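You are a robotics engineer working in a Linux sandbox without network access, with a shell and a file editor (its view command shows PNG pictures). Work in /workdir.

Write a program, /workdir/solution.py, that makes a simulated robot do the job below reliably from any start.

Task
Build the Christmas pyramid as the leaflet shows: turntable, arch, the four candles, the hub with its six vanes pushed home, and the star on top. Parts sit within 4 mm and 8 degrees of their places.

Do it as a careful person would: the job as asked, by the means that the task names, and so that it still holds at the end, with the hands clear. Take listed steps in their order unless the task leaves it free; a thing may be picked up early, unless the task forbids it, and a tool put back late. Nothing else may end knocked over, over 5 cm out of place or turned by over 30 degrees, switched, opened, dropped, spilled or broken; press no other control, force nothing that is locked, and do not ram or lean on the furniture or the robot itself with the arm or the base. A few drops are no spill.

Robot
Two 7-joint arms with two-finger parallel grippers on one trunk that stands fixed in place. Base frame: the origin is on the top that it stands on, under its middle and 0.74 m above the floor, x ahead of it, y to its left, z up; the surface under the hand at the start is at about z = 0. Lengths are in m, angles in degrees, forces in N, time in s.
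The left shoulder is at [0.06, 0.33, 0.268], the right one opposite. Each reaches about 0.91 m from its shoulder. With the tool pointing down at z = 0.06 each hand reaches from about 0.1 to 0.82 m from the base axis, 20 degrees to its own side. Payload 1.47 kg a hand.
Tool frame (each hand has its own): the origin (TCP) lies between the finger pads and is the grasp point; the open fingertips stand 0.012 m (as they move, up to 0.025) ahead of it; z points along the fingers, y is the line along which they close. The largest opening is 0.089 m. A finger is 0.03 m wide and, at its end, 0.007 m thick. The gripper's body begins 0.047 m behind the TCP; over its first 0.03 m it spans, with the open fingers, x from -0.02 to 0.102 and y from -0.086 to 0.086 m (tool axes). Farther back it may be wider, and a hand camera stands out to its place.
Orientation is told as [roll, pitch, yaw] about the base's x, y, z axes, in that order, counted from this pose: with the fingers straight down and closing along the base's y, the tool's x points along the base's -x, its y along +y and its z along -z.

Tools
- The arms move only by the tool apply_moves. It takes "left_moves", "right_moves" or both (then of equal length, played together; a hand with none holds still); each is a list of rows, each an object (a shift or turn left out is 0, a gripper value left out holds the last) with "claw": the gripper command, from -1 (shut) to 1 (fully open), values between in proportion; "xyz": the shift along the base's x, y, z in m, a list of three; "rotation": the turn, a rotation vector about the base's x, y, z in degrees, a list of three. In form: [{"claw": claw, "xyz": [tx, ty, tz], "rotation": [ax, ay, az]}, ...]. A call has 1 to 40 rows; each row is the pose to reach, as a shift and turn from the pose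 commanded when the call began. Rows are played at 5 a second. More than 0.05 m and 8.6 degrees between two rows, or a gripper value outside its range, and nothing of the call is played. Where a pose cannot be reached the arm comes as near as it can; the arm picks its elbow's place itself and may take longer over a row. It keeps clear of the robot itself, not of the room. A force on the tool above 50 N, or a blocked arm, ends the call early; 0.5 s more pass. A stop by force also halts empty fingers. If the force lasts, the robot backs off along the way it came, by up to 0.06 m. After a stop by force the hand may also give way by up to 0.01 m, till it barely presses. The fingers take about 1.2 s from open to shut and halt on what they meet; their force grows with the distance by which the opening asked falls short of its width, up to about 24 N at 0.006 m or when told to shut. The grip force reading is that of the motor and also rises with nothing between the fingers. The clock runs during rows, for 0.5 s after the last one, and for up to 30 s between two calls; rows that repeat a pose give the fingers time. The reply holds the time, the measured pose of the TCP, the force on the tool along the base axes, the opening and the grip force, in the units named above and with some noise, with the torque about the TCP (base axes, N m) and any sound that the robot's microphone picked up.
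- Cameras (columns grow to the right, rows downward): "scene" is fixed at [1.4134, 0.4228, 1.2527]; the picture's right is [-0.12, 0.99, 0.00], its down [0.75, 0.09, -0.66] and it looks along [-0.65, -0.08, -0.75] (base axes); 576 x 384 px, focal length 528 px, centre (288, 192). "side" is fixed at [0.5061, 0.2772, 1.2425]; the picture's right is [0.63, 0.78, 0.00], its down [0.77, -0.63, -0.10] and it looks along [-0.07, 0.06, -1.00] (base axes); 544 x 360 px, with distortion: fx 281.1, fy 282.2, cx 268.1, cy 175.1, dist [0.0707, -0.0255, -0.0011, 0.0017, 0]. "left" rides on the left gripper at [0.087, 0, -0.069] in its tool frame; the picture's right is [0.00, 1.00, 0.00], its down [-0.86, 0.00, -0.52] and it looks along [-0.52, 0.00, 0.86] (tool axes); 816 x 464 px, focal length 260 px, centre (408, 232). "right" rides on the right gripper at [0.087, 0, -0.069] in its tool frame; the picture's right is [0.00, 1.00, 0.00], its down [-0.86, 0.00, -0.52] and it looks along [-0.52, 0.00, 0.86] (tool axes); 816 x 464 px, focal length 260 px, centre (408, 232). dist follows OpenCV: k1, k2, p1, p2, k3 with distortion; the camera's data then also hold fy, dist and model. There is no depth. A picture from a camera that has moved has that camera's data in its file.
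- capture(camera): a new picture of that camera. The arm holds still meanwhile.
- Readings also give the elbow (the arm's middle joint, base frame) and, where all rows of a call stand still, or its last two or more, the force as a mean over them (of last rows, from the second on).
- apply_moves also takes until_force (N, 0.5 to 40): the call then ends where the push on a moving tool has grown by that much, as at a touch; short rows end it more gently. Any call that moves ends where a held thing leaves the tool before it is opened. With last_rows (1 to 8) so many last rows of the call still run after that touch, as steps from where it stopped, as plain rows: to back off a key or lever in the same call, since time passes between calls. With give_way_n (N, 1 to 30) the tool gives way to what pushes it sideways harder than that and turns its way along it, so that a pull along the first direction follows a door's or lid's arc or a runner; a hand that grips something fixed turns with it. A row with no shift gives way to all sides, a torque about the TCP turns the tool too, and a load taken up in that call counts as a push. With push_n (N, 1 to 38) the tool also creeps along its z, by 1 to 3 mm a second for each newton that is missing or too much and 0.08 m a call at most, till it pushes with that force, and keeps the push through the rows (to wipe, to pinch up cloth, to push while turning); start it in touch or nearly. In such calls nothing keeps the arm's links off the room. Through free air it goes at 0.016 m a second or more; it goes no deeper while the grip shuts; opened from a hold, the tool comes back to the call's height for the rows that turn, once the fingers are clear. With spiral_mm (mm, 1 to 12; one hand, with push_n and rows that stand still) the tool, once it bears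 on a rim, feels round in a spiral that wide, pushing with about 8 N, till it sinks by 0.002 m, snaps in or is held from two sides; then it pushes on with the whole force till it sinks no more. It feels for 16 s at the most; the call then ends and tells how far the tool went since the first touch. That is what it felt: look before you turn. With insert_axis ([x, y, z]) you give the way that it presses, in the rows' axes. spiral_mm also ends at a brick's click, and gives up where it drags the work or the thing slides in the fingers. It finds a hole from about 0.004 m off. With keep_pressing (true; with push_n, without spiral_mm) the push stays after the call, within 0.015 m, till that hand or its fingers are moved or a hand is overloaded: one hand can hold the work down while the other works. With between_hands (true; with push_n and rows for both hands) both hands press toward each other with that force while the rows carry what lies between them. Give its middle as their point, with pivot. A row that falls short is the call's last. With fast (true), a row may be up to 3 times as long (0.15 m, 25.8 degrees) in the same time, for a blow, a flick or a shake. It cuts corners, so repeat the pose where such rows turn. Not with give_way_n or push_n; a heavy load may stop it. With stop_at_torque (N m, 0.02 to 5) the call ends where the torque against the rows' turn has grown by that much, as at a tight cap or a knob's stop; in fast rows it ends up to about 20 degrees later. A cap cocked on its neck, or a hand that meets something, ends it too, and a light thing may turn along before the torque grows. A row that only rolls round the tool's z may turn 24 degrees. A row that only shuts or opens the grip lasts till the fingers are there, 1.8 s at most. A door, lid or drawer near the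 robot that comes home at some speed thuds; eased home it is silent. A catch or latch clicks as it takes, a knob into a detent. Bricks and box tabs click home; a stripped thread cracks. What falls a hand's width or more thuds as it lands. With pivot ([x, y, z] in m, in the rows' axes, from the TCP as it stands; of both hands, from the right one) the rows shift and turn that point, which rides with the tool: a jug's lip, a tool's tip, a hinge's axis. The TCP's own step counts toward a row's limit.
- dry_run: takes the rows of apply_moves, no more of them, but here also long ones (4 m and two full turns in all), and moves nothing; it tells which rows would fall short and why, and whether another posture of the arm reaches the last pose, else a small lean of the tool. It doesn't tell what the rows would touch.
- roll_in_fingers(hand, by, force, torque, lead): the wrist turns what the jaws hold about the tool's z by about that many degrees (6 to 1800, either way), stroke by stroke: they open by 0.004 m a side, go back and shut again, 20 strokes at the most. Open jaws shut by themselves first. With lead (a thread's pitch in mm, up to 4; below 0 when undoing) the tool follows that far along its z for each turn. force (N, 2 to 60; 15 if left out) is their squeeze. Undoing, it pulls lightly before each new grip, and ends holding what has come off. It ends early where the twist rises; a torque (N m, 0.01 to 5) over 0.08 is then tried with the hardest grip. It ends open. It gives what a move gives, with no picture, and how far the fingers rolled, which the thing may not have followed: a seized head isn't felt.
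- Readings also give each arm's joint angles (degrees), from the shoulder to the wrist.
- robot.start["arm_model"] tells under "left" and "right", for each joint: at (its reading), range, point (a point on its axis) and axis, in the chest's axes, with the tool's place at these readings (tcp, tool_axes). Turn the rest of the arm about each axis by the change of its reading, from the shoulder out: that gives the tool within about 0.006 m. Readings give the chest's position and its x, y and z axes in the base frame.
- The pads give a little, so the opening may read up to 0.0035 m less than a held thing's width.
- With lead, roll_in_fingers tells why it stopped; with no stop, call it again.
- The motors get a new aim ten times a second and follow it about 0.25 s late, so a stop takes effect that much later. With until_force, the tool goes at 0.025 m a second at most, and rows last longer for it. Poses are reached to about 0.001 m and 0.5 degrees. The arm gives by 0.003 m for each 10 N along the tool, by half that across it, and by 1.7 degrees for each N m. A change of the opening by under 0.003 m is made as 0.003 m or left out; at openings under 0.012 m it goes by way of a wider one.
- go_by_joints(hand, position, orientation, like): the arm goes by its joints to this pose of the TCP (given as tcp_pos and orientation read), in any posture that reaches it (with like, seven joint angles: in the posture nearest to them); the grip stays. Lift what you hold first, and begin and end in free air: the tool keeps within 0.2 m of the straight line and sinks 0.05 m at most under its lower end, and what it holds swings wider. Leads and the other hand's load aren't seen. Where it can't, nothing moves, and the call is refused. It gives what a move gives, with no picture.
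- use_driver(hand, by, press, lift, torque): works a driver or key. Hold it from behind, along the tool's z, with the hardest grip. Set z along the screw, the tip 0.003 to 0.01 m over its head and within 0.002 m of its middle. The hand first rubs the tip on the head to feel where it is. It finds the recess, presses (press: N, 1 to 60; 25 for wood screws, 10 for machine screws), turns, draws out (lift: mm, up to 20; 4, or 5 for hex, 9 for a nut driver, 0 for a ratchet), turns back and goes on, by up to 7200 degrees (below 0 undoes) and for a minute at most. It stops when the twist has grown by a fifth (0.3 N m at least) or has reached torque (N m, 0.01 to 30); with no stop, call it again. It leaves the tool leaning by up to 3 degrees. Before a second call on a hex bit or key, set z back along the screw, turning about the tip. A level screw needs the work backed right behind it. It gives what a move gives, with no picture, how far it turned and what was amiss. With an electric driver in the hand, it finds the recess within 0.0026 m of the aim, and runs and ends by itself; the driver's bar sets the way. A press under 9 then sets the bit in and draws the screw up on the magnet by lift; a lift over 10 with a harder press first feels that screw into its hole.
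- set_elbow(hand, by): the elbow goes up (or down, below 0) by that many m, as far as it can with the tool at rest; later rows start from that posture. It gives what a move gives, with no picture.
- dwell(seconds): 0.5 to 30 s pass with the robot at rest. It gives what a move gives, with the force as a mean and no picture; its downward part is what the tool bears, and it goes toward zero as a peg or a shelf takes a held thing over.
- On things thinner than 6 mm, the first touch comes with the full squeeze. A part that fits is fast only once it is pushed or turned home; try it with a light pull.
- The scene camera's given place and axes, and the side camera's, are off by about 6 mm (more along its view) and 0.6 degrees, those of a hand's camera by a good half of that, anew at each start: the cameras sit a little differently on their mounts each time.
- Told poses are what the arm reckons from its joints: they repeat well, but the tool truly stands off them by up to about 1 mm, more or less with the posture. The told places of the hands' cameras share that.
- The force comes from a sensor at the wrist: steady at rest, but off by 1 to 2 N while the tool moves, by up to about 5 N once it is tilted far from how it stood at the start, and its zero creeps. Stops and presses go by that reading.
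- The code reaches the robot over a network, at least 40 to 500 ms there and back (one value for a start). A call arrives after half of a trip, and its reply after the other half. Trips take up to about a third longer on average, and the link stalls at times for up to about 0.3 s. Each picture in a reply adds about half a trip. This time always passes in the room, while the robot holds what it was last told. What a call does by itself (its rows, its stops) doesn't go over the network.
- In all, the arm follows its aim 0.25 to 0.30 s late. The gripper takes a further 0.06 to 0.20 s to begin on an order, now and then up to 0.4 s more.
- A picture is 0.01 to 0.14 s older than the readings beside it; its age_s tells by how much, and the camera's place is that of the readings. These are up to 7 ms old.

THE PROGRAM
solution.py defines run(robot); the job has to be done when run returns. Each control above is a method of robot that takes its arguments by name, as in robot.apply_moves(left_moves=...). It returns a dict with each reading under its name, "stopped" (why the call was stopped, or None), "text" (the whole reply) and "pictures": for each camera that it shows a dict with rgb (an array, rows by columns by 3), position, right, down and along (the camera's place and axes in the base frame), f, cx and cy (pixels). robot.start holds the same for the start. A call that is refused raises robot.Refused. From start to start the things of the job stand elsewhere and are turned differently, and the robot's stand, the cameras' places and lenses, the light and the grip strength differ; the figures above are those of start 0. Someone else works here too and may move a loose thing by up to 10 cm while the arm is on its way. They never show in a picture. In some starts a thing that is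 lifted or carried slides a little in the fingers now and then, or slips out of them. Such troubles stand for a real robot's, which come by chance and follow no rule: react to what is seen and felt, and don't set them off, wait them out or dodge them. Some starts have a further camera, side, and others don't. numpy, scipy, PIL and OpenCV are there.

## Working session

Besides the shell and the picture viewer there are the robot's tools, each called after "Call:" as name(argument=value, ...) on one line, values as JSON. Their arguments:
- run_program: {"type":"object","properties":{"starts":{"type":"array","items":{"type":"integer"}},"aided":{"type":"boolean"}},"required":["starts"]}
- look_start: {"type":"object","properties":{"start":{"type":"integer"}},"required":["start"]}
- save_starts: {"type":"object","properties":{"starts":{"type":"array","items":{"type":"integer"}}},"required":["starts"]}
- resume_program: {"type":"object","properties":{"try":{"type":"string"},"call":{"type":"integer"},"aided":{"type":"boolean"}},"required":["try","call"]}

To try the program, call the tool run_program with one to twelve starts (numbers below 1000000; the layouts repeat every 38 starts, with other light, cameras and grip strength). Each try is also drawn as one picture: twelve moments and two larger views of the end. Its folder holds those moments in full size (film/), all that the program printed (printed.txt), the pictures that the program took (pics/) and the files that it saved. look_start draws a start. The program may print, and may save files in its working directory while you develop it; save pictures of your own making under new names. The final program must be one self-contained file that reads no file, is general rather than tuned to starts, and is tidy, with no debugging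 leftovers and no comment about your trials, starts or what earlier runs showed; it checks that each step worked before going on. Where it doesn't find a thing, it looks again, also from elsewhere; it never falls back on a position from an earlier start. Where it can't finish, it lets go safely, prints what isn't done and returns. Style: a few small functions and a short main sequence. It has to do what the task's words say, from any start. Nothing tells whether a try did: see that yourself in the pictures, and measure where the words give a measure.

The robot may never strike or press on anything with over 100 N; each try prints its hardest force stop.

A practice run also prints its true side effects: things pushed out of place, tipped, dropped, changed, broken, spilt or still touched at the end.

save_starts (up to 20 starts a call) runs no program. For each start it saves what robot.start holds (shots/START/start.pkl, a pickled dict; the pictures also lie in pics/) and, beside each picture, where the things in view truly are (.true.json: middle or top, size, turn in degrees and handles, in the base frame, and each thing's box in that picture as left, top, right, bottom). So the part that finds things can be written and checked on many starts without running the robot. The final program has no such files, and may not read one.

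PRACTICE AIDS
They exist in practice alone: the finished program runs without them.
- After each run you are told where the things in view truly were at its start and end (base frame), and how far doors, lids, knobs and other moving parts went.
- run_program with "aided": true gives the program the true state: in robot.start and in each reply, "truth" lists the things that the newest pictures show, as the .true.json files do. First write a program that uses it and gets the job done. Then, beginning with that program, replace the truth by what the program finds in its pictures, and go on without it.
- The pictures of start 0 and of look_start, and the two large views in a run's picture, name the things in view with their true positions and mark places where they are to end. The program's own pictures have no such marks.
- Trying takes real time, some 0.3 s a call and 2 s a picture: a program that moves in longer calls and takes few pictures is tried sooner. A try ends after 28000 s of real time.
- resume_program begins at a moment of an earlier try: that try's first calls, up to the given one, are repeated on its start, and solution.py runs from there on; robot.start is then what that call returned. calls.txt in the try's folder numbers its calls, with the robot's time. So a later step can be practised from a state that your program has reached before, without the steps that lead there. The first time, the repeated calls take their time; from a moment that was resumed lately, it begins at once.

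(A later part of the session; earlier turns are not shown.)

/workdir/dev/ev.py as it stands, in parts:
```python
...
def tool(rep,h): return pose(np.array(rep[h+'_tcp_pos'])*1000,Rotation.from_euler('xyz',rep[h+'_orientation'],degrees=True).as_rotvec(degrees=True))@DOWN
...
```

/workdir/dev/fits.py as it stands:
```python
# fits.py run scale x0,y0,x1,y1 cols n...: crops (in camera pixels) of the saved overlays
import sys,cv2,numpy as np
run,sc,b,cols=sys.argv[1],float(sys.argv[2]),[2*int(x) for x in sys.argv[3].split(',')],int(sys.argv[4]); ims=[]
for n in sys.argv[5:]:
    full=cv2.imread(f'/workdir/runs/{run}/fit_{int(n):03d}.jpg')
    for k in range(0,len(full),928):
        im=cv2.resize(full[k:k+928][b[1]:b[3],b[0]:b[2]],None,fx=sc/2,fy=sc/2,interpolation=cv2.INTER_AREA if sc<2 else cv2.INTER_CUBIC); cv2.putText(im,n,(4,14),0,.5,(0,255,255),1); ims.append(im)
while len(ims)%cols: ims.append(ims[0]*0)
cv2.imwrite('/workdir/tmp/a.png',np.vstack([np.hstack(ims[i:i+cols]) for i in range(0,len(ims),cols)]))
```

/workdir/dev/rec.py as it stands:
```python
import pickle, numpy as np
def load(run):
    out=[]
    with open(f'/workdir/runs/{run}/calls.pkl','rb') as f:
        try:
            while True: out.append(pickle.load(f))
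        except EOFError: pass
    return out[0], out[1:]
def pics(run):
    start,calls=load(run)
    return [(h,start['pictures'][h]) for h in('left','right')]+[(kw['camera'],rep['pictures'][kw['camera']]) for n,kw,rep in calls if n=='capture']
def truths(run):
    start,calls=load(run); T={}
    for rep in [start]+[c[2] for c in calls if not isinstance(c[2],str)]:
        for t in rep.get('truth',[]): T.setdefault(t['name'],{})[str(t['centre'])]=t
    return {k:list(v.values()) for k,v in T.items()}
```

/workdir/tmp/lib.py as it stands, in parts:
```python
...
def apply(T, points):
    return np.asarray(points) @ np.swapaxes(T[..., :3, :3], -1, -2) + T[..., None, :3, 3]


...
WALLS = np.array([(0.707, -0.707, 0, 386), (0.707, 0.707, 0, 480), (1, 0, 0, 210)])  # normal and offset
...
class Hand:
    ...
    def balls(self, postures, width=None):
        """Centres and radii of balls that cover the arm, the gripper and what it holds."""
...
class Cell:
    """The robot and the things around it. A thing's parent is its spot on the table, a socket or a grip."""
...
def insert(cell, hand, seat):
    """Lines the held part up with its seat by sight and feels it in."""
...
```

```bash
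cd /workdir; export OMP_NUM_THREADS=1; cat > tmp/t2.py <<'E'
import sys,pickle,glob,os; sys.path.insert(0,'/workdir/tmp'); sys.path.insert(0,'/workdir/dev')
import numpy as np
from rec import load
rows=[]
for run in sorted(glob.glob('runs/03[0-6]_*')):
    try: st,calls=load(os.path.basename(run))
    except Exception as e: print(run,e); continue
    for i,(n,kw,rep) in enumerate(calls):
        if n=='go_by_joints' and not isinstance(rep,str):
            rows.append((os.path.basename(run),i,kw['hand'],np.array(kw['like']),np.array(rep[kw['hand']+'_joint angles']),rep['stopped']))
pickle.dump(rows,open('tmp/gos.pkl','wb')); print(st['arm_model']['left']['range'],st['arm_model']['right']['range'])
E
python tmp/t2.py; python - <<'E'
import pickle,numpy as np
np.set_printoptions(precision=0, suppress=True, linewidth=200)
rows=pickle.load(open('/workdir/tmp/gos.pkl','rb')); d=np.array([np.abs(r[3]-r[4]).max() for r in rows]); print(len(d),[(t,(d>t).sum()) for t in (1,2,4,8,15,30)])
for r,x in zip(rows,d):
    if x>4: print(r[0],r[1],r[2],r[3],r[4],(r[5] or '')[:20])
E
```

```text
[[-175.0, 175.0], [-116.0, 118.0], [-175.0, 175.0], [-3.0, 181.0], [-175.0, 175.0], [-95.0, 178.0], [-175.0, 175.0]] [[-175.0, 175.0], [-116.0, 118.0], [-175.0, 175.0], [-3.0, 181.0], [-175.0, 175.0], [-95.0, 178.0], [-175.0, 175.0]]
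2150 [(1, np.int64(1138)), (2, np.int64(644)), (4, np.int64(226)), (8, np.int64(67)), (15, np.int64(5)), (30, np.int64(1))]
030_start236 13 right [ 47.   5.  -0.  96.  -0.  79. 127.] [ 38.   4.  10.  97.  -1.  79. 128.] 
030_start236 57 right [  64.   37.   -0.   49.    0.   93. -116.] [  61.   37.    5.   50.   -3.   93. -115.] 
030_start236 71 right [ 47.   5.  -0.  96.  -0.  79. 127.] [ 40.   5.   7.  96.  -0.  79. 128.] 
030_start236 80 left [  -1.  -12.   -0.  114.    0.   77. -101.] [   3.  -12.   -4.  114.   -1.   77. -101.] 
030_start236 82 left [ -10.  -42.   18.  135.   12.   85. -167.] [  -6.  -41.   16.  136.   10.   84. -165.] 
030_start236 87 right [ 47.   5.   0.  96.  -0.  79. -53.] [ 37.   4.  11.  97.  -1.  79. -52.] 
030_start237 19 right [ 70.  -1.   0. 115.   0.  66.  21.] [ 58.  -1.  12. 115.   0.  66.  21.] 
030_start237 26 right [58. 19.  7. 89.  0. 72. 18.] [55. 20. 11. 88. -1. 72. 18.] 
030_start237 60 right [ 47.   5.   0.  96.   0.  79. 127.] [ 42.   4.   6.  97.  -1.  79. 128.] 
030_start237 69 left [  -1.  -12.    0.  114.    0.   77. -101.] [   3.  -12.   -4.  114.   -1.   78. -101.] 
030_start237 71 left [ -10.  -42.   18.  135.   12.   85. -167.] [  -6.  -41.   16.  135.   10.   85. -165.] 
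030_start237 76 right [ 47.   5.   0.  96.  -0.  79. -53.] [ 39.   4.   9.  97.  -1.  79. -52.] 
030_start238 31 left [-47. -97.  16. 144.  55. 108.  56.] [-14. -61.  13. 113.  11. 116.  27.] stopped (left hand):
030_start238 45 left [111. -80. -34. 155. -27. 109.  39.] [106. -77. -32. 156. -25. 106.  34.] 
030_start238 52 left [109. -71. -29. 146. -22. 109.  34.] [104. -69. -27. 147. -20. 108.  30.] 
030_start238 53 left [112. -66. -23. 132. -16. 119.  35.] [106. -64. -21. 132. -15. 117.  30.] 
030_start238 54 left [ 93. -49. -12. 125.  -8. 106.  34.] [ 88. -48. -10. 125.  -7. 106.  32.] 
030_start238 66 left [ 157.  -30.  -40.   68.  -26.  133. -167.] [ 153.  -29.  -39.   68.  -24.  132. -169.] 
030_start238 85 right [ 47.   5.  -0.  96.   0.  79. 127.] [ 39.   5.   9.  96.  -1.  79. 128.] 
030_start238 94 left [  -1.  -12.   -0.  114.   -0.   77. -101.] [   3.  -12.   -4.  114.   -1.   77. -101.] 
030_start238 101 right [ 47.   5.   0.  96.  -0.  79. -53.] [ 40.   5.   8.  96.  -1.  79. -52.] 
030_start239 13 right [ 47.   5.   0.  96.   0.  79. 127.] [ 39.   5.   9.  96.  -1.  79. 128.] 
030_start239 68 left [ 83. -30.   0. 118.   0.  92. 152.] [ 78. -30.   3. 118.   1.  92. 150.] 
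030_start239 69 left [ 98. -55. -15. 155. -12.  79. 152.] [ 92. -54. -10. 156.  -9.  78. 148.] 
030_start239 76 left [104. -21. -14. 125. -29.  86. 165.] [ 98. -20.  -9. 124. -28.  85. 163.] 
030_start239 144 right [ 58.  42.   1.  41.  -0.  97. -32.] [ 56.  42.   5.  42.  -3.  96. -31.] 
030_start239 156 right [ 47.   5.   0.  96.   0.  79. 127.] [ 39.   5.   9.  96.  -1.  79. 128.] 
030_start239 165 left [  -1.  -12.   -0.  114.    0.   77. -101.] [   3.  -12.   -4.  114.   -1.   78. -100.] 
030_start239 172 right [ 47.   5.   0.  96.  -0.  79. -53.] [ 38.   5.   9.  96.  -1.  79. -52.] 
031_start137 13 right [ 47.   5.   0.  96.  -0.  79. 127.] [ 38.   5.  10.  96.  -1.  79. 128.] 
031_start137 34 right [ 84.   7.   1. 127. -55.  46. -70.] [ 75.   7.  10. 127. -56.  47. -70.] 
031_start137 114 left [ 18.  -2.   1. 139.  -0.  45. -26.] [ 12.  -2.   7. 139.   0.  44. -26.] 
031_start137 115 right [  57.    3.    0.  123.   -7.   35. -163.] [  48.    3.   10.  123.   -8.   36. -162.] 
031_start137 140 right [ 68.   5.   0. 134. -72.  15. -90.] [ 62.   5.   7. 134. -73.  16. -89.] 
031_start137 190 right [42. 29. -1. 52. 20. 99. 89.] [ 39.  30.   3.  52.  18. 100.  90.] 
031_start137 348 left [-67.  19.  61.  37.  -6. 100.  86.] [-65.  18.  57.  37.  -3. 100.  85.] 
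031_start137 350 left [-28.  -1.  12.  92.  11. 103. 118.] [-37.  -0.  20.  92.  10. 104. 118.] 
031_start137 380 left [-13.  -4.  -9.  90.  31.  94. 165.] [-21.  -4.  -2.  90.  32.  94. 165.] 
031_start137 421 right [ 59.  28.   2.  72.  -1.  80. -44.] [ 56.  29.   6.  71.  -3.  80. -43.] 
031_start137 437 right [ 60.  28.   1.  72.  -0.  80. -50.] [ 56.  28.   5.  72.  -2.  80. -48.] 
031_start214 21 left [109. -71. -18. 148. -17. 101.   1.] [104. -70. -16. 148. -16. 100.  -2.] 
031_start214 22 left [106. -76. -22. 161. -21.  94.   1.] [102. -75. -20. 161. -19.  93.  -2.] 
031_start214 29 left [134. -77.  -7. 154. -11.  92. -20.] [130. -77.  -5. 154.  -9.  91. -23.] 
031_start214 49 right [ 61. -14.   0. 118.   3.  72.  88.] [ 56. -14.   4. 118.   4.  72.  87.] 
031_start214 50 right [ 68.   0.   0. 115.   0.  65.  25.] [ 62.   0.   7. 115.  -0.  65.  25.] 
031_start214 57 right [ 36.   3.  -0.  61. -16. 104.  -5.] [ 42.   3.  -6.  61. -16. 104.  -5.] 
031_start214 94 right [ 103.  -11.  -44.  135.  -21.   36. -151.] [  98.  -10.  -38.  136.  -19.   36. -152.] 
031_start214 108 left [-15.   5.   0. 127.  -0.  48.  22.] [ -7.   5.  -8. 127.   1.  48.  21.] 
031_start214 116 left [ 13.   2.  -1. 133.  -1.  45. -32.] [  8.   2.   5. 133.  -1.  46. -31.] 
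031_start214 133 left [-11.   1.   0. 132.  -0.  47. -94.] [ -2.   1.  -9. 132.   0.  47. -94.] 
031_start214 143 right [  61.   -2.    9.  121.  -32.   30. -131.] [  54.   -2.   16.  120.  -32.   30. -131.] 
031_start214 168 right [  71.   -0.    1.  127.  -14.   37. -143.] [  62.   -0.   10.  127.  -14.   37. -143.] 
031_start214 192 right [ 82.   2.   1. 106. -41.  62. -96.] [ 70.   2.  13. 106. -42.  62. -96.] 
031_start214 281 left [-36.  -3.  -9. 120.  28. 105. 148.] [-42.  -3.  -3. 120.  28. 105. 148.] 
031_start214 335 left [-80.  16.  60.  49.  -3.  81.  92.] [-77.  15.  56.  49.  -1.  81.  91.] 
031_start219 12 right [ 47.   5.  -0.  96.  -0.  79. 127.] [ 38.   4.  10.  96.  -1.  79. 128.] 
031_start219 19 right [ 73.  -4.   0. 118.  -0.  66.  28.] [ 68.  -4.   5. 118.   0.  66.  28.] 
031_start219 78 right [ 103.  -12.  -43.  136.  -22.   36. -150.] [  98.  -11.  -38.  136.  -19.   36. -152.] 
031_start219 92 left [-10.   5.   0. 127.   0.  48.   4.] [ -4.   5.  -6. 127.   1.  48.   3.] 
031_start219 126 right [  61.   -2.    9.  120.  -33.   30. -130.] [  56.   -2.   14.  120.  -32.   30. -130.] 
031_start219 178 right [ 83.   2.   1. 105. -41.  63. -95.] [ 70.   2.  14. 105. -41.  63. -95.] 
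031_start219 192 right [ 68.  -3.   3.  97. -10.  84. -10.] [ 61.  -4.  10.  97.  -9.  84. -11.] 
031_start219 207 left [-71.   8.  24.  41.  18.  92.  75.] [-65.   8.  16.  40.  20.  93.  75.] 
031_start219 209 left [-40.  -0.   1.  88.  17. 104. 114.] [-54.  -0.  15.  88.  17. 104. 114.] 
031_start219 240 left [-74.  -4.  33.  59.  16.  87.  80.] [-63.  -3.  24.  59.  14.  87.  81.] 
031_start219 336 left [-83.   9.  60.  43.   1.  93.  90.] [-79.   9.  54.  42.   2.  93.  90.] 
031_start219 361 left [-42.  35.  77.  62. -35. 106.  72.] [-41.  32.  73.  62. -32. 104.  70.] 
031_start219 405 left [ 9.  3.  0. 99.  0. 79. 99.] [17.  3. -8. 99.  0. 79. 99.] 
031_start219 418 right [  76.   -8.    4.  115.  -38.   55. -108.] [  72.   -8.    8.  115.  -38.   55. -108.] 
031_start230 42 right [ 79.  -7.   0. 122.   0.  64.  26.] [ 70.  -7.   9. 122.   1.  64.  26.] 
031_start230 126 right [  61.   -2.    9.  120.  -32.   29. -131.] [  55.   -2.   15.  120.  -32.   29. -131.] 
031_start230 169 left [ 41.   4.  -0. 125.   0.  51. 100.] [ 32.   4.   9. 125.  -1.  52. 100.] 
031_start230 179 right [ 82.   3.   1. 104. -41.  64. -95.] [ 69.   3.  15. 104. -42.  64. -94.] 
031_start230 193 right [ 68.  -3.   3.  96. -10.  84. -10.] [ 60.  -3.  10.  96. -10.  84. -10.] 
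031_start238 21 left [110. -69. -19. 146. -22. 111. -22.] [106. -68. -17. 146. -20. 109. -26.] 
031_start238 33 right [ 54.   5.  -0. 120.  11.  38. 152.] [ 44.   5.  10. 120.   9.  38. 152.] 
031_start238 48 right [ 75.  -1.   0. 116.   0.  65.  31.] [ 51.  -2.  24. 116.   1.  65.  30.] 
031_start238 174 left [ 52.   6.   1. 136.  -0.  38. 147.] [ 47.   6.   6. 136.  -1.  38. 147.] 
031_start238 183 right [ 82.   2.   1. 105. -41.  63. -95.] [ 71.   2.  13. 106. -41.  63. -95.] 
031_start238 197 right [ 68.  -4.   3.  97. -10.  84. -40.] [ 63.  -4.   8.  97. -10.  84. -40.] 
031_start238 213 left [-26.   6.  -7. 105.  25. 112. 152.] [-32.   6.  -1. 105.  25. 112. 152.] 
031_start31 37 right [ 47.   5.   0.  96.   0.  79. 127.] [ 39.   5.   9.  96.  -1.  79. 128.] 
031_start31 46 left [  -1.  -12.    0.  114.   -0.   77. -101.] [   3.  -12.   -4.  114.   -1.   77. -100.] 
031_start31 53 right [ 47.   5.   0.  96.  -0.  79. -53.] [ 38.   5.   9.  96.  -1.  79. -52.] 
035_start137 13 right [ 47.   5.   0.  96.  -0.  79. 127.] [ 38.   5.  10.  96.  -1.  79. 128.] 
035_start137 34 right [ 84.   7.   1. 127. -55.  46. -70.] [ 75.   7.  10. 127. -56.  47. -70.] 
035_start137 114 left [ 18.  -2.   1. 138.  -0.  45. -26.] [ 12.  -2.   7. 139.   0.  44. -26.] 
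035_start137 115 right [  57.    3.    0.  123.   -7.   35. -163.] [  48.    3.   10.  123.   -8.   36. -162.] 
035_start137 140 right [ 68.   5.   0. 134. -72.  15. -90.] [ 62.   5.   7. 134. -73.  16. -89.] 
035_start137 190 right [42. 29. -1. 52. 20. 99. 89.] [ 39.  30.   3.  52.  18. 100.  90.] 
035_start137 368 left [-66.  18.  57.  37.  -4.  98.  86.] [-62.  18.  52.  36.  -2.  99.  85.] 
035_start137 370 left [-28.  -1.  10.  91.  11. 104. 118.] [-35.  -1.  17.  91.  11. 104. 118.] 
035_start137 405 left [-13.  -2.  -9.  88.  31.  95. 165.] [-20.  -2.  -2.  88.  32.  96. 165.] 
035_start137 460 left [-28.   1.  15.  37.  -2.  85. 130.] [-23.  -0.  10.  39.  -2.  84. 130.] 
035_start137 464 left [ -21.   41.   -0.   42.    0.   96. -111.] [ -23.   41.    5.   43.   -3.   96. -110.] 
035_start137 491 left [-11.  -5.  -0. 103.  -6.  95.  -8.] [-16.  -5.   4. 103.  -5.  95.  -9.] 
035_start137 533 left [ 112.  -30.  -39.   68.  -26.  133. -121.] [ 107.  -29.  -38.   69.  -24.  132. -124.] 
036_start1000 19 right [ 64.  -6.   0. 120.   0.  66.  22.] [ 56.  -6.   8. 120.   1.  66.  22.] 
036_start1000 100 right [  49.    7.    1.  133.  -71.    3. -105.] [  42.    8.    8.  132.  -72.    4. -104.] 
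036_start1000 125 right [  61.   -2.    9.  120.  -32.   29. -131.] [  56.   -2.   14.  120.  -32.   29. -131.] 
036_start1000 216 left [-32.   7.  -0.  94.   0.  80.  40.] [-26.   7.  -7.  94.   1.  80.  39.] 
036_start1000 250 right [59.  8.  0. 80. -0. 92.  4.] [63.  8. -4. 80.  0. 92.  3.] 
036_start1000 324 left [-16.  41.  19.  73. -13.  68.  75.] [-13.  41.  15.  73. -10.  68.  73.] 
036_start1000 434 left [-19.  21.  -0.  75.   0.  84. 131.] [-16.  21.  -5.  75.   2.  84. 130.] 
036_start1000 570 right [ 47.   5.   0.  96.   0.  79. 127.] [ 37.   5.  11.  96.  -1.  79. 128.] 
036_start1000 686 right [ 47.   5.   0.  96.   0.  79. 127.] [ 39.   5.   9.  96.  -1.  79. 128.] 
036_start1000 729 right [ 47.   5.   0.  96.   0.  79. 127.] [ 39.   4.   9.  96.  -1.  79. 128.] 
036_start1000 773 right [ 81.  10.  -1. 127.  14.  38. 114.] [ 75.  10.   5. 127.  12.  38. 115.] 
036_start1000 795 right [ 59.  -0.  -8.  92.   6.  84. 152.] [ 68.  -1. -16.  92.   6.  84. 152.] 
036_start1001 13 right [ 47.   5.  -0.  96.   0.  79. 127.] [ 37.   5.  11.  96.  -1.  79. 128.] 
036_start1001 22 left [ 70.   5.  -0. 109.   0.  65. -98.] [ 59.   6.  11. 109.  -1.  66. -98.] 
036_start1001 45 right [ 77.  -7.   0. 123.   0.  64.  19.] [ 68.  -8.   8. 123.   1.  64.  18.] 
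036_start1001 70 left [-16.   7.  -0. 125.   0.  48.  37.] [-21.   7.   5. 125.  -0.  49.  38.] 
036_start1001 128 right [  61.   -2.    9.  120.  -32.   30. -131.] [  56.   -2.   14.  120.  -32.   30. -131.] 
036_start1001 153 right [  71.   -1.    1.  127.  -14.   38. -142.] [  64.   -0.    8.  127.  -14.   38. -142.] 
036_start1001 177 right [ 82.   2.   1. 105. -41.  63. -95.] [ 70.   2.  14. 105. -42.  64. -95.] 
036_start1001 191 right [ 68.  -3.   3.  97. -10.  84. -40.] [ 62.  -4.   9.  97. -10.  84. -40.] 
036_start1001 411 left [  6.  14.   0.  85.  -0.  82. -40.] [ 10.  14.  -4.  85.   1.  82. -41.] 
036_start1001 415 left [ -3.  -4.  -0. 106.   0.  78. 130.] [  3.  -3.  -6. 106.  -0.  78. 130.] 
036_start1001 512 right [59. 43. -0. 47.  0. 89.  8.] [57. 44.  4. 46. -3. 90. 10.] 
036_start1001 534 left [-16.  -6.  -1.  99.  -5.  96. -17.] [-11.  -6.  -5.  99.  -6.  96. -17.] 
036_start1002 34 right [  63.    4.    1.  121.  -10.   37. -155.] [  51.    4.   12.  121.  -11.   37. -154.] 
036_start1002 49 right [ 78.  -2.  -0. 117.  -0.  65.   6.] [ 73.  -2.   6. 117.   0.  65.   6.] 
036_start1002 134 right [  61.   -2.    9.  120.  -32.   30. -131.] [  55.   -2.   15.  120.  -32.   30. -132.] 
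036_start1002 159 right [  71.   -0.    1.  127.  -14.   38. -143.] [  66.   -0.    7.  126.  -14.   38. -143.] 
036_start1002 175 left [ 52.   5.  -0. 136.   0.  38. 107.] [ 45.   5.   7. 136.  -1.  38. 108.] 
036_start1002 184 right [ 82.   2.   1. 105. -41.  63. -96.] [ 72.   2.  12. 105. -42.  63. -95.] 
036_start1002 297 right [ 47.   5.  -0.  96.  -0.  79. 127.] [ 38.   5.  10.  96.  -1.  79. 128.] 
036_start1002 307 left [  -1.  -12.    0.  114.   -0.   77. -101.] [   3.  -12.   -4.  114.   -1.   77. -101.] 
036_start1002 309 left [ -10.  -42.   18.  135.   12.   85. -167.] [  -6.  -41.   16.  135.   10.   84. -165.] 
036_start1002 314 right [ 47.   5.   0.  96.  -0.  79. -53.] [ 36.   5.  11.  96.  -1.  79. -52.] 
036_start1003 32 left [131. -69.  -5. 152.  -8.  86. -95.] [107. -66. -14. 160. -14.  82. -81.] stopped (left hand):
036_start1003 41 left [109. -50. -10. 131. -10.  98. 155.] [101. -50.  -6. 131.  -7.  97. 151.] 
036_start1003 47 right [129. -18. -40. 115. -12.  79. 139.] [122. -16. -35. 115.  -9.  79. 137.] 
036_start1003 52 left [103. -64. -18. 159. -16.  84.  46.] [ 99. -63. -15. 159. -13.  83.  43.] 
036_start1003 59 left [129. -69.  -4. 153.  -7.  86.  24.] [125. -69.  -2. 153.  -5.  85.  21.] 
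036_start1003 60 left [103. -45. -10. 110.  -8. 114.  42.] [ 98. -44.  -8. 110.  -6. 114.  38.] 
036_start1003 64 right [ 54.   5.  -0. 120.  11.  38. 152.] [ 46.   5.   8. 120.  10.  38. 152.] 
036_start1003 102 left [ 86. -23. -16. 131. -31.  82. 124.] [ 81. -23. -12. 131. -30.  81. 122.] 
036_start1003 103 left [101. -63. -25. 141. -23.  99. 156.] [ 93. -60. -22. 141. -19.  96. 151.] 
036_start1003 105 left [ 98. -30. -20.  77. -13. 131. 145.] [ 90. -29. -17.  77. -10. 130. 141.] 
036_start1003 126 right [ 47.   5.   0.  96.   0.  79. 127.] [ 39.   5.   9.  96.  -1.  79. 128.] 
036_start1003 135 left [  -1.  -11.    0.  114.    0.   77. -101.] [   3.  -12.   -4.  114.   -1.   78. -101.] 
036_start1003 137 left [ -10.  -42.   18.  135.   12.   85. -167.] [  -6.  -41.   16.  136.   10.   85. -165.] 
036_start1003 143 right [ 47.   5.   0.  96.  -0.  79. -53.] [ 38.   5.  10.  96.  -1.  79. -52.] 
036_start1004 41 right [ 71. -30.   0. 118.   0.  92.  79.] [ 67. -30.   3. 118.   2.  92.  77.] 
036_start1004 74 left [ 18.  -2.   0. 138.  -1.  45. -25.] [ -1.  -2.  20. 138.   0.  46. -26.] 
036_start1004 76 right [ 52.  -1.  -2. 141. -80.   3. -97.] [ 46.  -0.   4. 141. -80.   3. -97.] 
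036_start1004 124 right [ 68.   5.   0. 134. -72.  15. -90.] [ 60.   5.   8. 134. -73.  16. -90.] 
036_start1004 136 right [ 64. -13.   4. 126. -36.  54. -90.] [ 59. -13.   9. 126. -35.  53. -90.] 
036_start1004 166 left [ 54.   1.   0. 142.  -0.  37. 129.] [ 50.   1.   5. 142.  -0.  37. 129.] 
036_start1004 213 left [ -5.   5.   0.  95.  -0.  79. -40.] [ -9.   6.   5.  95.  -1.  79. -40.] 
036_start1004 270 left [   7.    1.   -0.  101.   -0.   78. -130.] [  -9.    1.   16.  101.   -0.   78. -130.] 
036_start1004 277 left [ -3.   1.  -0. 101.  -0.  78. 130.] [  1.   1.  -4. 101.   0.  78. 130.] 
036_start1004 336 left [ 3. 13. -0. 86.  0. 81. 40.] [ 7. 13. -5. 86.  1. 82. 40.] 
036_start1004 441 left [-42.  -1.  -0. 103.  -0.  78. 130.] [-35.  -1.  -7. 103.   0.  78. 130.] 
036_start1004 540 left [-13.  -3.  -1. 100.  -4. 102.   3.] [ -9.  -2.  -6. 100.  -4. 103.   3.] 
036_start1005 12 right [ 47.   5.   0.  96.   0.  79. 127.] [ 38.   5.   9.  96.  -1.  79. 128.] 
036_start1005 21 left [  73.    3.   -0.  113.   -0.   65. -142.] [  62.    2.   10.  113.   -0.   65. -142.] 
036_start1005 98 right [ 79. -11.  -1. 114.  -0.  77. -39.] [ 74. -11.   3. 114.   1.  78. -40.] 
036_start1005 100 right [ 88. -12. -24. 102.  -9.  67. -93.] [ 84. -12. -20. 102.  -8.  67. -94.] 
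036_start1005 122 left [  -1.  -12.   -0.  114.   -0.   77. -101.] [   3.  -12.   -4.  114.   -1.   77. -101.] 
036_start1005 129 right [ 47.   5.   0.  96.  -0.  79. -53.] [ 37.   5.  11.  96.  -1.  79. -52.] 
036_start1006 12 right [ 47.   5.   0.  96.  -0.  79. 127.] [ 39.   5.   9.  96.  -1.  79. 128.] 
036_start1006 21 left [109. -66. -22. 144. -22. 110.  -7.] [104. -65. -20. 145. -20. 108. -11.] 
036_start1006 22 left [105. -74. -26. 157. -26. 104.  -8.] [101. -72. -24. 158. -25. 102. -11.] 
036_start1006 29 left [128. -68.   1. 125. -29. 132. -31.] [124. -68.   2. 126. -29. 130. -34.] 
036_start1006 37 left [106. -67. -25. 142. -23. 102.   3.] [101. -65. -23. 142. -21. 100.   0.] 
036_start1006 80 left [ 66. -30.   0. 118.   0.  92.  98.] [ 62. -30.   3. 118.   1.  92.  96.] 
036_start1006 89 left [115. -32. -40. 107.   3.  84. 149.] [108. -29. -36. 107.   7.  85. 145.] 
036_start1006 102 right [ 75. -16. -24. 105.  -9.  69.  63.] [ 71. -15. -20. 105.  -7.  69.  62.] 
036_start1006 119 left [-12.   6.   0. 126.  -0.  48.  37.] [-17.   6.   6. 126.  -1.  48.  38.] 
036_start1006 126 left [  3.  -2.  -1. 113.   0.  68.  -2.] [ -4.  -2.   6. 113.   0.  68.  -2.] 
036_start1006 134 left [-2.  7. -0. 94.  0. 80. 40.] [ 1.  7. -4. 94.  1. 79. 40.] 
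036_start1006 148 right [ 47.   5.   0.  96.  -0.  79. 127.] [ 39.   5.   8.  96.  -1.  79. 128.] 
036_start1006 158 left [  -1.  -12.   -0.  114.    0.   77. -101.] [   3.  -12.   -4.  114.   -1.   78. -101.] 
036_start1006 165 right [ 47.   5.   0.  96.  -0.  79. -53.] [ 40.   5.   8.  96.  -0.  79. -52.] 
036_start1008 32 left [111. -75. -21. 151. -21. 102.  60.] [108. -78. -24. 158. -24.  98.  59.] stopped (left hand):
036_start1008 42 left [110. -73. -16. 131. -17. 119. 166.] [ 98. -70. -14. 132. -15. 116. 156.] 
036_start1008 43 left [108. -82. -19. 146. -20. 114. 166.] [102. -76. -17. 142. -18. 114. 160.] stopped (left hand):
036_start1008 44 left [133. -70.  -7. 127. -12. 113. 140.] [125. -69.  -5. 127.  -9. 111. 134.] 
036_start1008 45 left [ 85. -30.   0. 118.   0.  92. 160.] [ 80. -30.   3. 118.   2.  92. 158.] 
036_start1008 47 right [ 77.  -1.   0. 103.  -0.  78. 130.] [ 71.  -1.   6. 103.   0.  78. 130.] 
036_start1008 62 left [114. -67. -18. 136. -17. 110.  60.] [110. -66. -16. 136. -16. 109.  57.] 
036_start1008 79 left [ 72. -28.  -7.  97.  -4. 111. 108.] [ 67. -28.  -4.  97.  -2. 111. 106.] 
036_start1008 89 left [ 68. -26.  -5.  93.  -2. 113. 107.] [ 64. -26.  -2.  93.  -1. 113. 106.] 
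036_start1008 99 left [ 71. -30.   0. 118.   0.  92. 157.] [ 67. -30.   3. 118.   2.  92. 155.] 
036_start1008 100 left [100. -58. -29. 138. -24.  96. 157.] [ 92. -55. -25. 139. -20.  93. 152.] 
036_start1008 103 left [ 97. -30. -32. 122.   9.  69. 117.] [ 92. -28. -28. 122.  11.  70. 114.] 
036_start1008 141 left [-11.  -2.  -0. 105.  -0.  78. -40.] [-17.  -2.   5. 104.   0.  78. -40.] 
036_start1008 157 right [ 47.   5.  -0.  96.  -0.  79. 127.] [ 41.   5.   6.  96.  -0.  79. 128.] 
036_start1008 159 right [ 47. -26.  -1. 127.  -0.  79.  86.] [ 43. -26.   3. 127.   1.  79.  85.] 
036_start1008 166 left [  -1.  -12.    0.  114.   -0.   77. -101.] [   3.  -12.   -4.  114.   -1.   78. -101.] 
036_start1008 168 left [ -10.  -42.   18.  135.   12.   85. -167.] [  -6.  -41.   16.  136.   10.   85. -165.] 
036_start1008 171 left [  0. -13.  -0. 116.  -0.  77. 100.] [ -4. -14.   4. 116.   1.  78.  99.] 
036_start1008 174 right [ 47.   5.   0.  96.  -0.  79. -53.] [ 37.   5.  11.  96.  -1.  79. -52.] 
036_start1009 21 right [ 70.  -1.   0. 115.  -0.  66.  32.] [ 63.  -1.   6. 115.   0.  66.  31.] 
036_start1009 30 right [ 63.  -2.   7. 107.   0.  75.  31.] [ 62.  -2.   8. 112.   0.  68.  31.] stopped (right hand)
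036_start1009 38 left [104. -30. -26.  75. -17. 131. 151.] [ 95. -28. -24.  75. -15. 130. 146.] 
036_start1009 39 left [ 97. -61. -29. 139. -26.  98. 159.] [ 89. -58. -26. 139. -22.  95. 154.] 
036_start1009 41 left [ 81. -26.  -3. 123. -28.  84. 139.] [ 77. -26.  -0. 123. -27.  83. 138.] 
036_start1009 47 right [ 70.  -1.   0. 115.  -0.  66. 122.] [ 64.  -1.   5. 115.   0.  66. 121.] 
036_start1009 56 left [ -5.   3.  -0. 115.  12.  77.  36.] [-11.   3.   6. 115.  12.  76.  36.] 
036_start1009 70 left [127. -53. -20. 103. -20. 126. -62.] [123. -52. -20. 103. -19. 125. -65.] 
036_start1009 78 left [123. -50. -19. 100. -18. 127. -66.] [118. -49. -18. 100. -17. 126. -68.] 
036_start1009 86 left [106. -29. -17. 134. -32.  85. -29.] [102. -29. -14. 134. -31.  84. -31.] 
036_start1009 99 right [ 73.  -1.   0. 103.  -0.  78. 130.] [ 67.  -1.   6. 103.   0.  78. 130.] 
036_start1009 102 right [75. 16. -1. 81.  0. 82. 40.] [70. 16.  5. 81. -2. 83. 42.] 
036_start1009 114 right [ 47.   5.   0.  96.  -0.  79. 127.] [ 38.   5.  10.  96.  -1.  79. 128.] 
036_start1009 123 left [  -1.  -12.    0.  114.    0.   77. -101.] [   3.  -12.   -4.  114.   -1.   78. -101.] 
036_start1009 125 left [ -10.  -42.   18.  135.   12.   85. -167.] [  -6.  -41.   16.  136.   10.   84. -165.] 
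036_start1009 131 right [ 47.   4.   0.  97.  -0.  79. -53.] [ 38.   4.  10.  97.  -1.  79. -52.] 
036_start1010 13 right [ 47.   5.   0.  96.   0.  79. 127.] [ 38.   5.  10.  96.  -1.  79. 128.] 
036_start1010 33 left [112. -15. -28.  66. -11. 106. -83.] [104. -14. -23.  67.  -9. 106. -85.] 
036_start1010 41 left [104. -48. -12. 130. -11.  97. 156.] [ 97. -47.  -8. 130.  -8.  96. 152.] 
036_start1010 52 left [ 95. -52. -11. 155.  -9.  76.  97.] [ 90. -51.  -8. 155.  -6.  76.  93.] 
036_start1010 177 left [ -11.    0.   -0.  133.   -0.   47. -122.] [  -3.    0.   -8.  133.    0.   47. -122.] 
036_start1010 184 left [ 13.  -8.  -0. 118.  -1.  71. -32.] [  7.  -8.   5. 117.   0.  72. -32.] 
036_start1010 185 left [ 13.   2.  -0. 133.  -1.  46. -32.] [  7.   2.   6. 133.  -1.  46. -32.] 
036_start1010 200 left [-13.   7.  -0. 125.   0.  48.  -9.] [ -6.   7.  -7. 125.   1.  48.  -9.] 
036_start1010 264 left [  14.    7.   -0.   94.   -0.   80. -130.] [   8.    7.    6.   94.   -0.   80. -130.] 
036_start1010 275 right [ 53.  29.  -8. 110.  -4. -18.   8.] [ 50.  29.  -4. 110.   4. -19.  -1.] 
036_start1010 284 right [  55.    7.   15.  111.  -23.   37. -141.] [  51.    7.   19.  111.  -24.   37. -140.] 
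036_start1010 286 left [ 30.  -0.   0. 119.  -5.  80. -13.] [ 21.   0.   9. 119.  -5.  80. -13.] 
036_start1010 323 left [ 32.   9.  -0. 131.   0.  39.  -4.] [ 28.   9.   4. 132.  -1.  39.  -3.] 
036_start1010 332 right [ 55.  -0.  -1.  96.   7.  66. 157.] [ 40.  -0.  13.  96.   7.  66. 158.] 
```

```bash
cd /workdir; export OMP_NUM_THREADS=1; cat > tmp/t3.py <<'E'
import sys,pickle; sys.path.insert(0,'/workdir/tmp')
from lib import *
np.set_printoptions(precision=2, suppress=True, linewidth=200)
class R: start=pickle.load(open('/workdir/shots/0/start.pkl','rb'))
cell=Cell(R); rows=[r for r in pickle.load(open('tmp/gos.pkl','rb')) if not r[5]]
rg=np.array(R.start['arm_model']['left']['range']); mid=rg.mean(1); half=np.ptp(rg,axis=1)/2
N=[];D=[];Q=[];G=[]
for r in rows:
    h=cell.left if r[2]=='left' else cell.right; L=h.linkage; q=r[3]
    links=L.links(q); tool=links[:,6]@L.tool; joints=apply(links,L.points[:,None])[:,:,0]; axes=(links[...,:3,:3]@L.axes[...,None])[...,0]
    J=np.dstack([np.cross(axes,tool[:,None,:3,3]-joints)/300,axes])[0]
    n=np.linalg.svd(J.T)[2][-1]; N.append(n); D.append(n@(r[4]-q)); Q.append(q)
    c,rr=h.balls(np.array([q,r[4]])); G.append([*((c@WALLS[0,:3]+WALLS[0,3]-rr)[:,3:].min(1)),norm(c[0]-c[1],axis=1).max()])
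N,D,Q,G=map(np.array,(N,D,Q,G)); m=np.abs(Q[:,1])>20; U=(Q-mid)/half
print(m.sum(),D[m].std())
for name,X in (('lin',(N*U).sum(1)[:,None]),('lin each',N*U),('cub',np.c_[(N*U).sum(1),(N*U**3).sum(1)]),('each',np.c_[N*U,N*U**3,N])):
    w=np.linalg.lstsq(X[m],D[m],rcond=None)[0]; print(name,w,(D[m]-X[m]@w).std(),np.abs(D[m]-X[m]@w).max())
print('ball shift',np.percentile(G[:,2],[50,90,99,100]))
for i in np.argsort(G[:,1])[:22]: print(rows[i][0],rows[i][1],Q[i].round(),G[i].round())
E
python tmp/t3.py; ls cases | grep 036 | tr '\n' ' '
```

```text
1320 2.6555219695145555
lin [-6.89] 1.7140565416705014 11.9812166299902
lin each [ -8.02  -3.51  -4.63   8.89 -10.78  -3.22  -6.51] 1.6931701289455032 11.88247266509464
cub [-6.56 -1.17] 1.7108698327667229 12.016612658321096
each [ -7.69 -13.71  -3.64  16.51 -17.34  -4.75  -3.32  -1.24  30.95 -13.09  10.17  -4.93 -11.89  -6.3    1.28   0.86   1.41 -14.89   0.13   2.21  -0.62] 1.662463904143986 11.896016779011934
ball shift [ 2.32  8.49 21.63 59.57]
036_start1008 42 [110. -73. -16. 131. -17. 119. 166.] [36. -9. 60.]
036_start1009 39 [ 97. -61. -29. 139. -26.  98. 159.] [13. -5. 37.]
036_start1003 103 [101. -63. -25. 141. -23.  99. 156.] [22. -0. 37.]
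031_start214 416 [  95.  -64.  -43.  130.  -39.  103. -117.] [ 9.  4. 17.]
036_start1003 38 [ 85. -45.  -5. 139.  -4.  86.  40.] [11.  4. 13.]
030_start239 69 [ 98. -55. -15. 155. -12.  79. 152.] [21.  4. 26.]
036_start1009 83 [104. -70. -13. 146. -12. 103. -95.] [12.  5.  9.]
030_start237 35 [  96.  -64.  -43.  130.  -39.  103. -116.] [11.  5. 16.]
036_start1010 52 [ 95. -52. -11. 155.  -9.  76.  97.] [17.  5. 19.]
036_start1005 89 [ 67. -39.  -5. 135.  -3.  83. 130.] [8. 6. 7.]
031_start214 22 [106. -76. -22. 161. -21.  94.   1.] [23.  6. 24.]
036_start1008 35 [ 97. -55. -12. 143. -10.  92. -20.] [17.  6. 15.]
036_start1006 90 [ 86. -50. -18. 139. -14.  89. 143.] [4. 6. 6.]
030_start239 34 [  96.  -64.  -43.  130.  -39.  103. -116.] [12.  7. 17.]
036_start1006 71 [ 68. -38.  -1. 148.  -1.  70. 100.] [11.  7. 10.]
036_start1008 104 [ 70. -40.  -9. 148.  -6.  71. 109.] [10.  7.  8.]
031_start238 408 [  96.  -64.  -43.  130.  -39.  103. -116.] [13.  7. 15.]
031_start219 432 [  96.  -64.  -43.  130.  -39.  103. -116.] [13.  7. 15.]
036_start1006 22 [105. -74. -26. 157. -26. 104.  -8.] [25.  7. 25.]
036_start1010 76 [ 70. -38.   0. 148.   0.  70. 124.] [11.  8.  8.]
036_start1008 80 [ 70. -40.  -9. 149.  -6.  71. 109.] [9. 9. 8.]
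031_start238 22 [107. -78. -23. 159. -27. 106. -23.] [25.  9. 23.]
036_start1002_09_vane.pkl 036_start1003_09_turntable.pkl 
```

```bash
cd /workdir; export OMP_NUM_THREADS=1; grep -n "^find\|^Trying\|^choose\|see vane\|nothing suits\|REFUSED" runs/036_start1000/log.txt | sed -n '/658.24/,$p' | cut -c1-170 | head -60
```

```text
639:find vane [658.24 490.28   3.59] 159.9 62 4
640:   see vane 0.90 [658.2 490.3   3.6] y159.9 t91.2 e[1.  0.6 0.7]
651:nothing suits
654:choose vane left 340 pitch 90 grip 1 pad [ 0.   22.35] 104
659:   see vane 0.93 [657.3 490.6   3.6] y160.3 t91.2 e[-0.2  1.1  0.7]
662:   see vane 0.92 [657.3 490.3   3.3] y160.3 t91.2 e[-0.1  0.8  0.4]
667:Trying again, as the vane did not come between the fingers.
693:find vane [668.23 485.11   1.5 ] 158.3 101 4
694:   see vane 0.89 [668.2 485.1   1.5] y158.3 t90.0 e[ 1.2  1.1 -0.5]
705:choose vane left 112 pitch 0 grip 0 pad [ 0. 10.] 4
709:   see vane 0.59 [640.8 326.9  11.1] y71.4 t3.5 e[ 1.2 -0.1 -1. ] | vane rack 0.73 [664.6 318.9  -0.8] y71.5 t0.2 e[ 0.5  0.9 -1.8]
712:   see vane 0.69 [640.7 326.8  11.2] y71.4 t3.6 e[ 1.1 -0.6 -0.9] | vane rack 0.71 [664.5 318.8  -0.8] y71.5 t0.1 e[ 0.5  0.8 -1.8]
734:   see vane 0.88 [404.1 247.7 210.8] y165.7 t89.9 e[-0.2 -1.6 -0.2] | hub 0.69 [400.4 234.6 197. ] y75.2 t0.6 e[ 0.4 -2.2 -1. ]
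748:choose vane left 96 pitch 0 grip 0 pad [ 0. 10.] 4
751:   see vane 0.65 [659.3 383.3  10.9] y71.5 t3.8 e[-0.1  0.1 -1.2] | vane rack 0.78 [664.  318.5  -1. ] y71.5 t0.1 e[ 0.   0.5 -2. ]
754:   see vane 0.69 [659.2 383.6  11. ] y71.5 t4.0 e[-0.3  0.1 -1.1] | vane rack 0.75 [664.  318.8  -0.8] y71.6 t0.1 e[-0.   0.8 -1.8]
776:   see vane 0.87 [404.  248.4 211.2] y165.9 t89.8 e[ 0.6 -1.9 -0.6] | hub 0.70 [400.3 235.3 197.3] y135.8 t0.5 e[ 0.5 -1.7 -0.7]
791:choose vane left 401 pitch 40 grip 1 pad [-12.    22.35] 33
795:   see vane 0.92 [579.7 700.2   1.9] y1.1 t90.0 e[ 0.5  1.2 -0.1]
798:   see vane 0.92 [579.4 700.2   2. ] y1.2 t90.0 e[0.3 1.2 0. ]
803:   REFUSED go_by_joints it found no way there; nothing moved
805:   REFUSED go_by_joints it found no way there; nothing moved
807:   REFUSED go_by_joints it found no way there; nothing moved
809:Trying again, as the vane slipped out of the fingers.
835:find vane [585.36 841.54   3.65] -30.6 37 4
836:   see vane 0.67 [585.4 841.5   3.7] y-30.6 t90.0 e[-0.5  3.5 -7.3]
847:nothing suits
850:choose vane left 563 pitch 70 grip 2 pad [-12.    23.62] 44
856:   see vane 0.69 [580.5 834.7   3.7] y-25.2 t90.0 e[-1.8 -5.2 -7.3]
859:   see vane 0.65 [582.4 839.1   3.6] y-22.7 t90.0 e[ 1.8 -1.6 -7.4]
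864:Trying again, as the vane did not come between the fingers.
889:find vane [  582.43   839.09 -9999.  ] 0.0 0 4
890:   see vane 0.00 [  582.4   839.1 -9999. ] y0.0 t0.0 e[ -100.6   315.1 -9958. ]
914:find vane [585.15 851.05   3.9 ] -35.9 11 8
915:   see vane 0.43 [585.2 851.    3.9] y-35.9 t90.0 e[ -6.1  16.2 -10.1]
927:nothing suits
930:choose vane left 369 pitch 90 grip 1 pad [ 0.   22.35] 82
935:   see vane 0.89 [667.8 484.6   1.6] y158.6 t90.0 e[ 0.5  0.6 -0.5]
938:   see vane 0.84 [667.7 484.5   1.1] y158.7 t90.0 e[ 0.4  0.6 -1. ]
947:Trying again, as the vane could not be taken from where it was.
972:find vane [782.33 506.58   1.5 ] -83.1 57 4
973:   see vane 0.88 [782.3 506.6   1.5] y-83.1 t90.0 e[-0.4  1.4 -0.5]
984:choose vane left 380 pitch 40 grip 1 pad [-12.    22.35] 25
988:   see vane 0.93 [783.6 504.5   1.6] y-83.2 t90.0 e[ 0.9 -0.7 -0.4]
991:   see vane 0.93 [783.5 504.6   1.6] y-83.2 t90.0 e[ 0.8 -0.5 -0.4]
1013:   see vane 0.84 [402.7 250.4 210.3] y169.4 t90.2 e[-0.5  0.7 -0.8] | hub 0.70 [400.4 237.2 196.8] y-160.4 t0.7 e[-0.6  0.4 -1.2]
1035:nothing suits
1038:choose vane left 587 pitch 80 grip 2 pad [-10.2   21.58] 42
1044:   see vane 0.54 [580.9 842.3   4. ] y-40.3 t90.0 e[-12.9   9.5 -10. ]
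1047:   see vane 0.37 [580.5 842.3   3.9] y-41.8 t90.0 e[-14.2  10.3 -10.1]
1052:Trying again, as the vane did not come between the fingers.
1076:find vane [  580.49   842.32 -9999.  ] 0.0 0 4
1077:   see vane 0.00 [  580.5   842.3 -9999. ] y0.0 t0.0 e[   27.5    36.3 -9970. ]
1101:find vane [583.37 846.05   3.79] -51.3 40 8
1102:   see vane 0.54 [583.4 846.1   3.8] y-51.3 t90.0 e[ -3.2  13.2 -10.2]
1114:nothing suits
1117:choose vane left 586 pitch 70 grip 2 pad [-12.    23.62] 44
1122:   see vane 0.43 [583.2 845.5   3.8] y-52.5 t90.0 e[ -3.9  13.3 -10.2]
1125:   see vane 0.29 [584.3 846.4   3.8] y-52.7 t90.0 e[ -2.9  14.4 -10.2]
1130:Trying again, as the vane did not come between the fingers.
```

```bash
cd /workdir; export OMP_NUM_THREADS=1; sed -n '796,812p;835,866p' runs/036_start1000/log.txt | grep -v "capture\|maybe" | cut -c1-210; n=$(sed -n '833,834p' runs/036_start1000/log.txt | grep -o "^   \[[0-9]*" | tr -d ' [' | tail -1); ls runs/036_start1000/fit_5[3-6]*
```

```text
   [513 2246s/8.7] apply_m left t=1108.5 [580.6 618.5  50.5] [-0.1, 49.9, -88.9] F [-0.3, -0.3, 0.6] w 52.0  
   see vane 0.92 [579.4 700.2   2. ] y1.2 t90.0 e[0.3 1.2 0. ]
   [515 2267s/18.4] apply_m left t=1115.2 [581.6 618.3  26.3] [-0.1, 49.9, -88.8] F [-0.3, -0.5, 1.3] w 52.0  stopped in row 28 (left hand): the force on the tool changed by as much as was asked; the commanded 
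   [516 2273s/6.0] apply_m left t=1117.1 [581.5 618.   27. ] [0.0, 50.0, -88.8] F [-0.3, -0.6, 3.3] w 41.9  
   [517 2282s/9.4] apply_m left t=1119.8 [580.4 618.4  66. ] [0.1, 49.9, -88.7] F [-0.4, -0.4, 0.1] w 41.9  
   [518 2291s/8.7] go_by_j left t=1122.4 [580.1 618.3 325.6] [-0.1, 49.9, -88.9] F [-0.2, -0.2, 0.5] w 41.9 [-12  12  -2  98 -54  68  99] 
   REFUSED go_by_joints it found no way there; nothing moved
   [519 2296s/4.0] go_by_j left t=1123.8 [580.2 617.7 395.3] [-0.2, 49.9, -88.9] F [-0.4, -0.4, 0.4] w 41.9 [-11  11  -2  90 -51  74  91] 
   REFUSED go_by_joints it found no way there; nothing moved
   [520 2302s/4.3] go_by_j left t=1125.4 [580.9 617.3 463.8] [-0.3, 49.9, -88.9] F [-0.3, -0.4, 0.8] w 41.9 [-10  13  -2  78 -49  82  84] 
   REFUSED go_by_joints it found no way there; nothing moved
   [521 2308s/5.1] go_by_j left t=1127.2 [580.6 617.5 530. ] [0.1, 49.7, -88.8] F [-0.4, -0.4, 0.8] w 17.9 [ -9  18  -2  61 -48  90  75] heard: thud | stopped (left hand): the held thing left the tool; the comm
Trying again, as the vane slipped out of the fingers.
   [522 2311s/3.0] apply_m right t=1128.5 [399.8 236.9 239.7] [-0.8, -0.3, -69.6] F [-0.2, 0.8, -0.4] w 76.5  
   [523 2315s/3.4] apply_m right t=1131.5 [400.5 237.  284.7] [-0.8, -0.3, -69.6] F [-0.6, 0.7, -0.9] w 76.5  
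   [524 2319s/4.7] go_by_j right t=1134.2 [ 368.9 -385.2  390.7] [-0.1, -0.1, -141.7] F [-0.2, 0.8, -0.5] w 76.5 [ -9 -30  -1 118   0  92 -48] 
find vane [585.36 841.54   3.65] -30.6 37 4
   see vane 0.67 [585.4 841.5   3.7] y-30.6 t90.0 e[-0.5  3.5 -7.3]
   [535 2376s/12.0] go_by_j left t=1168.1 [319.1 510.3 391.2] [-0.2, 0.2, -66.5] F [0.2, 0.2, 0.4] w 88.8 [-35 -30   0 118   0  92  79] 
{-15: 9999, 0: 9999, 15: 9999, 30: 467, 45: 387, 60: 379, 75: 354, 90: 351}
   [536 2383s/5.5] go_by_j right t=1173.2 [401.  235.9 270.3] [0.0, 0.1, -70.2] F [-0.2, 0.7, -0.5] w 76.5 [ 59  44  -1  46   1  89 -51] 
   see hub 0.80 [400.  236.8 196.7] y-159.6 t2.8 e[ 0.1 -0.4 -1.3] | turntable 0.70 [399.2 238.2  21.4] y135.9 t0.3 e[-0.8  0.7 -0.6] | base 0.67 [398.9 237.9  -0.4] y-135.2 t0.1 e[-1.1  0.9  0.1]
   [538 2389s/3.6] apply_m right t=1176.6 [398.6 238.1 252.9] [0.1, 0.1, -70.2] F [-0.2, 0.7, -0.5] w 76.5  
   [539 2392s/3.1] apply_m right t=1179.4 [400.9 236.2 238.9] [0.0, 0.0, -70.2] F [-0.4, 0.6, -0.3] w 76.5  
   [540 2397s/4.5] apply_m right t=1181.5 [400.7 236.3 239. ] [0.0, 0.1, -70.2] F [-0.4, 0.6, 0.0] w 56.0  
   [541 2401s/4.5] apply_m right t=1182.9 [402.8 236.9 238.9] [-2.7, 0.3, -60.7] F [-0.5, 0.4, -0.1] w 56.0  
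===== vane
nothing suits
   [542 2428s/19.0] apply_m right t=1191.7 [402.7 236.9 238.9] [-2.7, 0.3, -60.7] F [-0.3, 0.5, -0.5] w 75.5  
   [543 2431s/2.8] apply_m right t=1194.3 [403.4 236.5 275.5] [-2.6, 0.3, -60.7] F [-0.3, 0.7, -0.6] w 75.5  right hand out of reach, approached as far as the arm can: row 9 (row 9: the arm is stretched; short 
choose vane left 563 pitch 70 grip 2 pad [-12.    23.62] 44
   [544 2437s/4.4] go_by_j right t=1198.5 [ 369.1 -385.   460.8] [-0.3, 0.0, -129.7] F [-0.3, 0.6, -0.5] w 75.5 [ -9 -25  -1 102   0 103 -60] 
   [545 2438s/1.3] go_by_j right t=1199.8 [ 369.4 -384.9  390.6] [-0.3, -0.1, -129.7] F [-0.2, 0.7, -0.6] w 75.5 [ -9 -30  -1 118   0  92 -60] 
   [546 2440s/2.1] apply_m left t=1202.6 [317.6 510.8 390.6] [-0.2, 0.2, -66.5] F [0.3, 0.0, 0.6] w 19.2  
   [547 2443s/2.8] go_by_j left t=1205.2 [584.9 841.   89.7] [0.1, 20.0, -120.5] F [0.0, -0.3, 0.5] w 19.2 [-32  49 -16  76  10  37  12] 
   see vane 0.69 [580.5 834.7   3.7] y-25.2 t90.0 e[-1.8 -5.2 -7.3]
   [549 2447s/2.6] apply_m left t=1208.2 [579.4 833.6  54.5] [0.0, 19.9, -115.4] F [-0.2, -0.4, 0.6] w 19.2  
   see vane 0.65 [582.4 839.1   3.6] y-22.7 t90.0 e[ 1.8 -1.6 -7.4]
   [551 2454s/5.9] apply_m left t=1215.2 [582.2 838.4  29. ] [0.0, 19.9, -112.9] F [0.0, -0.2, 1.2] w 19.2  stopped in row 30 (left hand): the force on the tool changed by as much as was asked; the commanded po
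   [552 2456s/2.3] apply_m left t=1216.8 [582.2 838.5  28.9] [0.0, 19.9, -112.9] F [-0.1, -0.2, 0.5] w 3.2  
   [553 2458s/1.5] apply_m left t=1218.2 [582.3 838.5  29. ] [0.0, 19.9, -112.9] F [0.1, -0.2, 0.7] w 18.9  
   [554 2461s/2.9] apply_m left t=1220.9 [582.4 838.3  69.3] [0.0, 19.9, -112.9] F [-0.1, -0.1, 0.2] w 18.9  
Trying again, as the vane did not come between the fingers.
   [555 2462s/1.3] go_by_j left t=1222.2 [582.2 838.8 139.5] [0.0, 19.9, -112.9] F [0.3, 0.0, 0.3] w 18.9 [-28  46 -21  74   9  44  21] 
   [556 2464s/1.2] go_by_j left t=1223.5 [581.8 839.1 220.5] [0.0, 19.9, -112.9] F [0.0, -0.2, 0.4] w 18.9 [-29  42 -22  67   8  55  21] 
runs/036_start1000/fit_534.jpg
runs/036_start1000/fit_537.jpg
runs/036_start1000/fit_548.jpg
runs/036_start1000/fit_550.jpg
runs/036_start1000/fit_566.jpg
```

```bash
cd /workdir; export OMP_NUM_THREADS=1; python dev/fits.py 036_start1000 1.0 220,90,600,400 3 534 548 550
```

```text
(no output)
```

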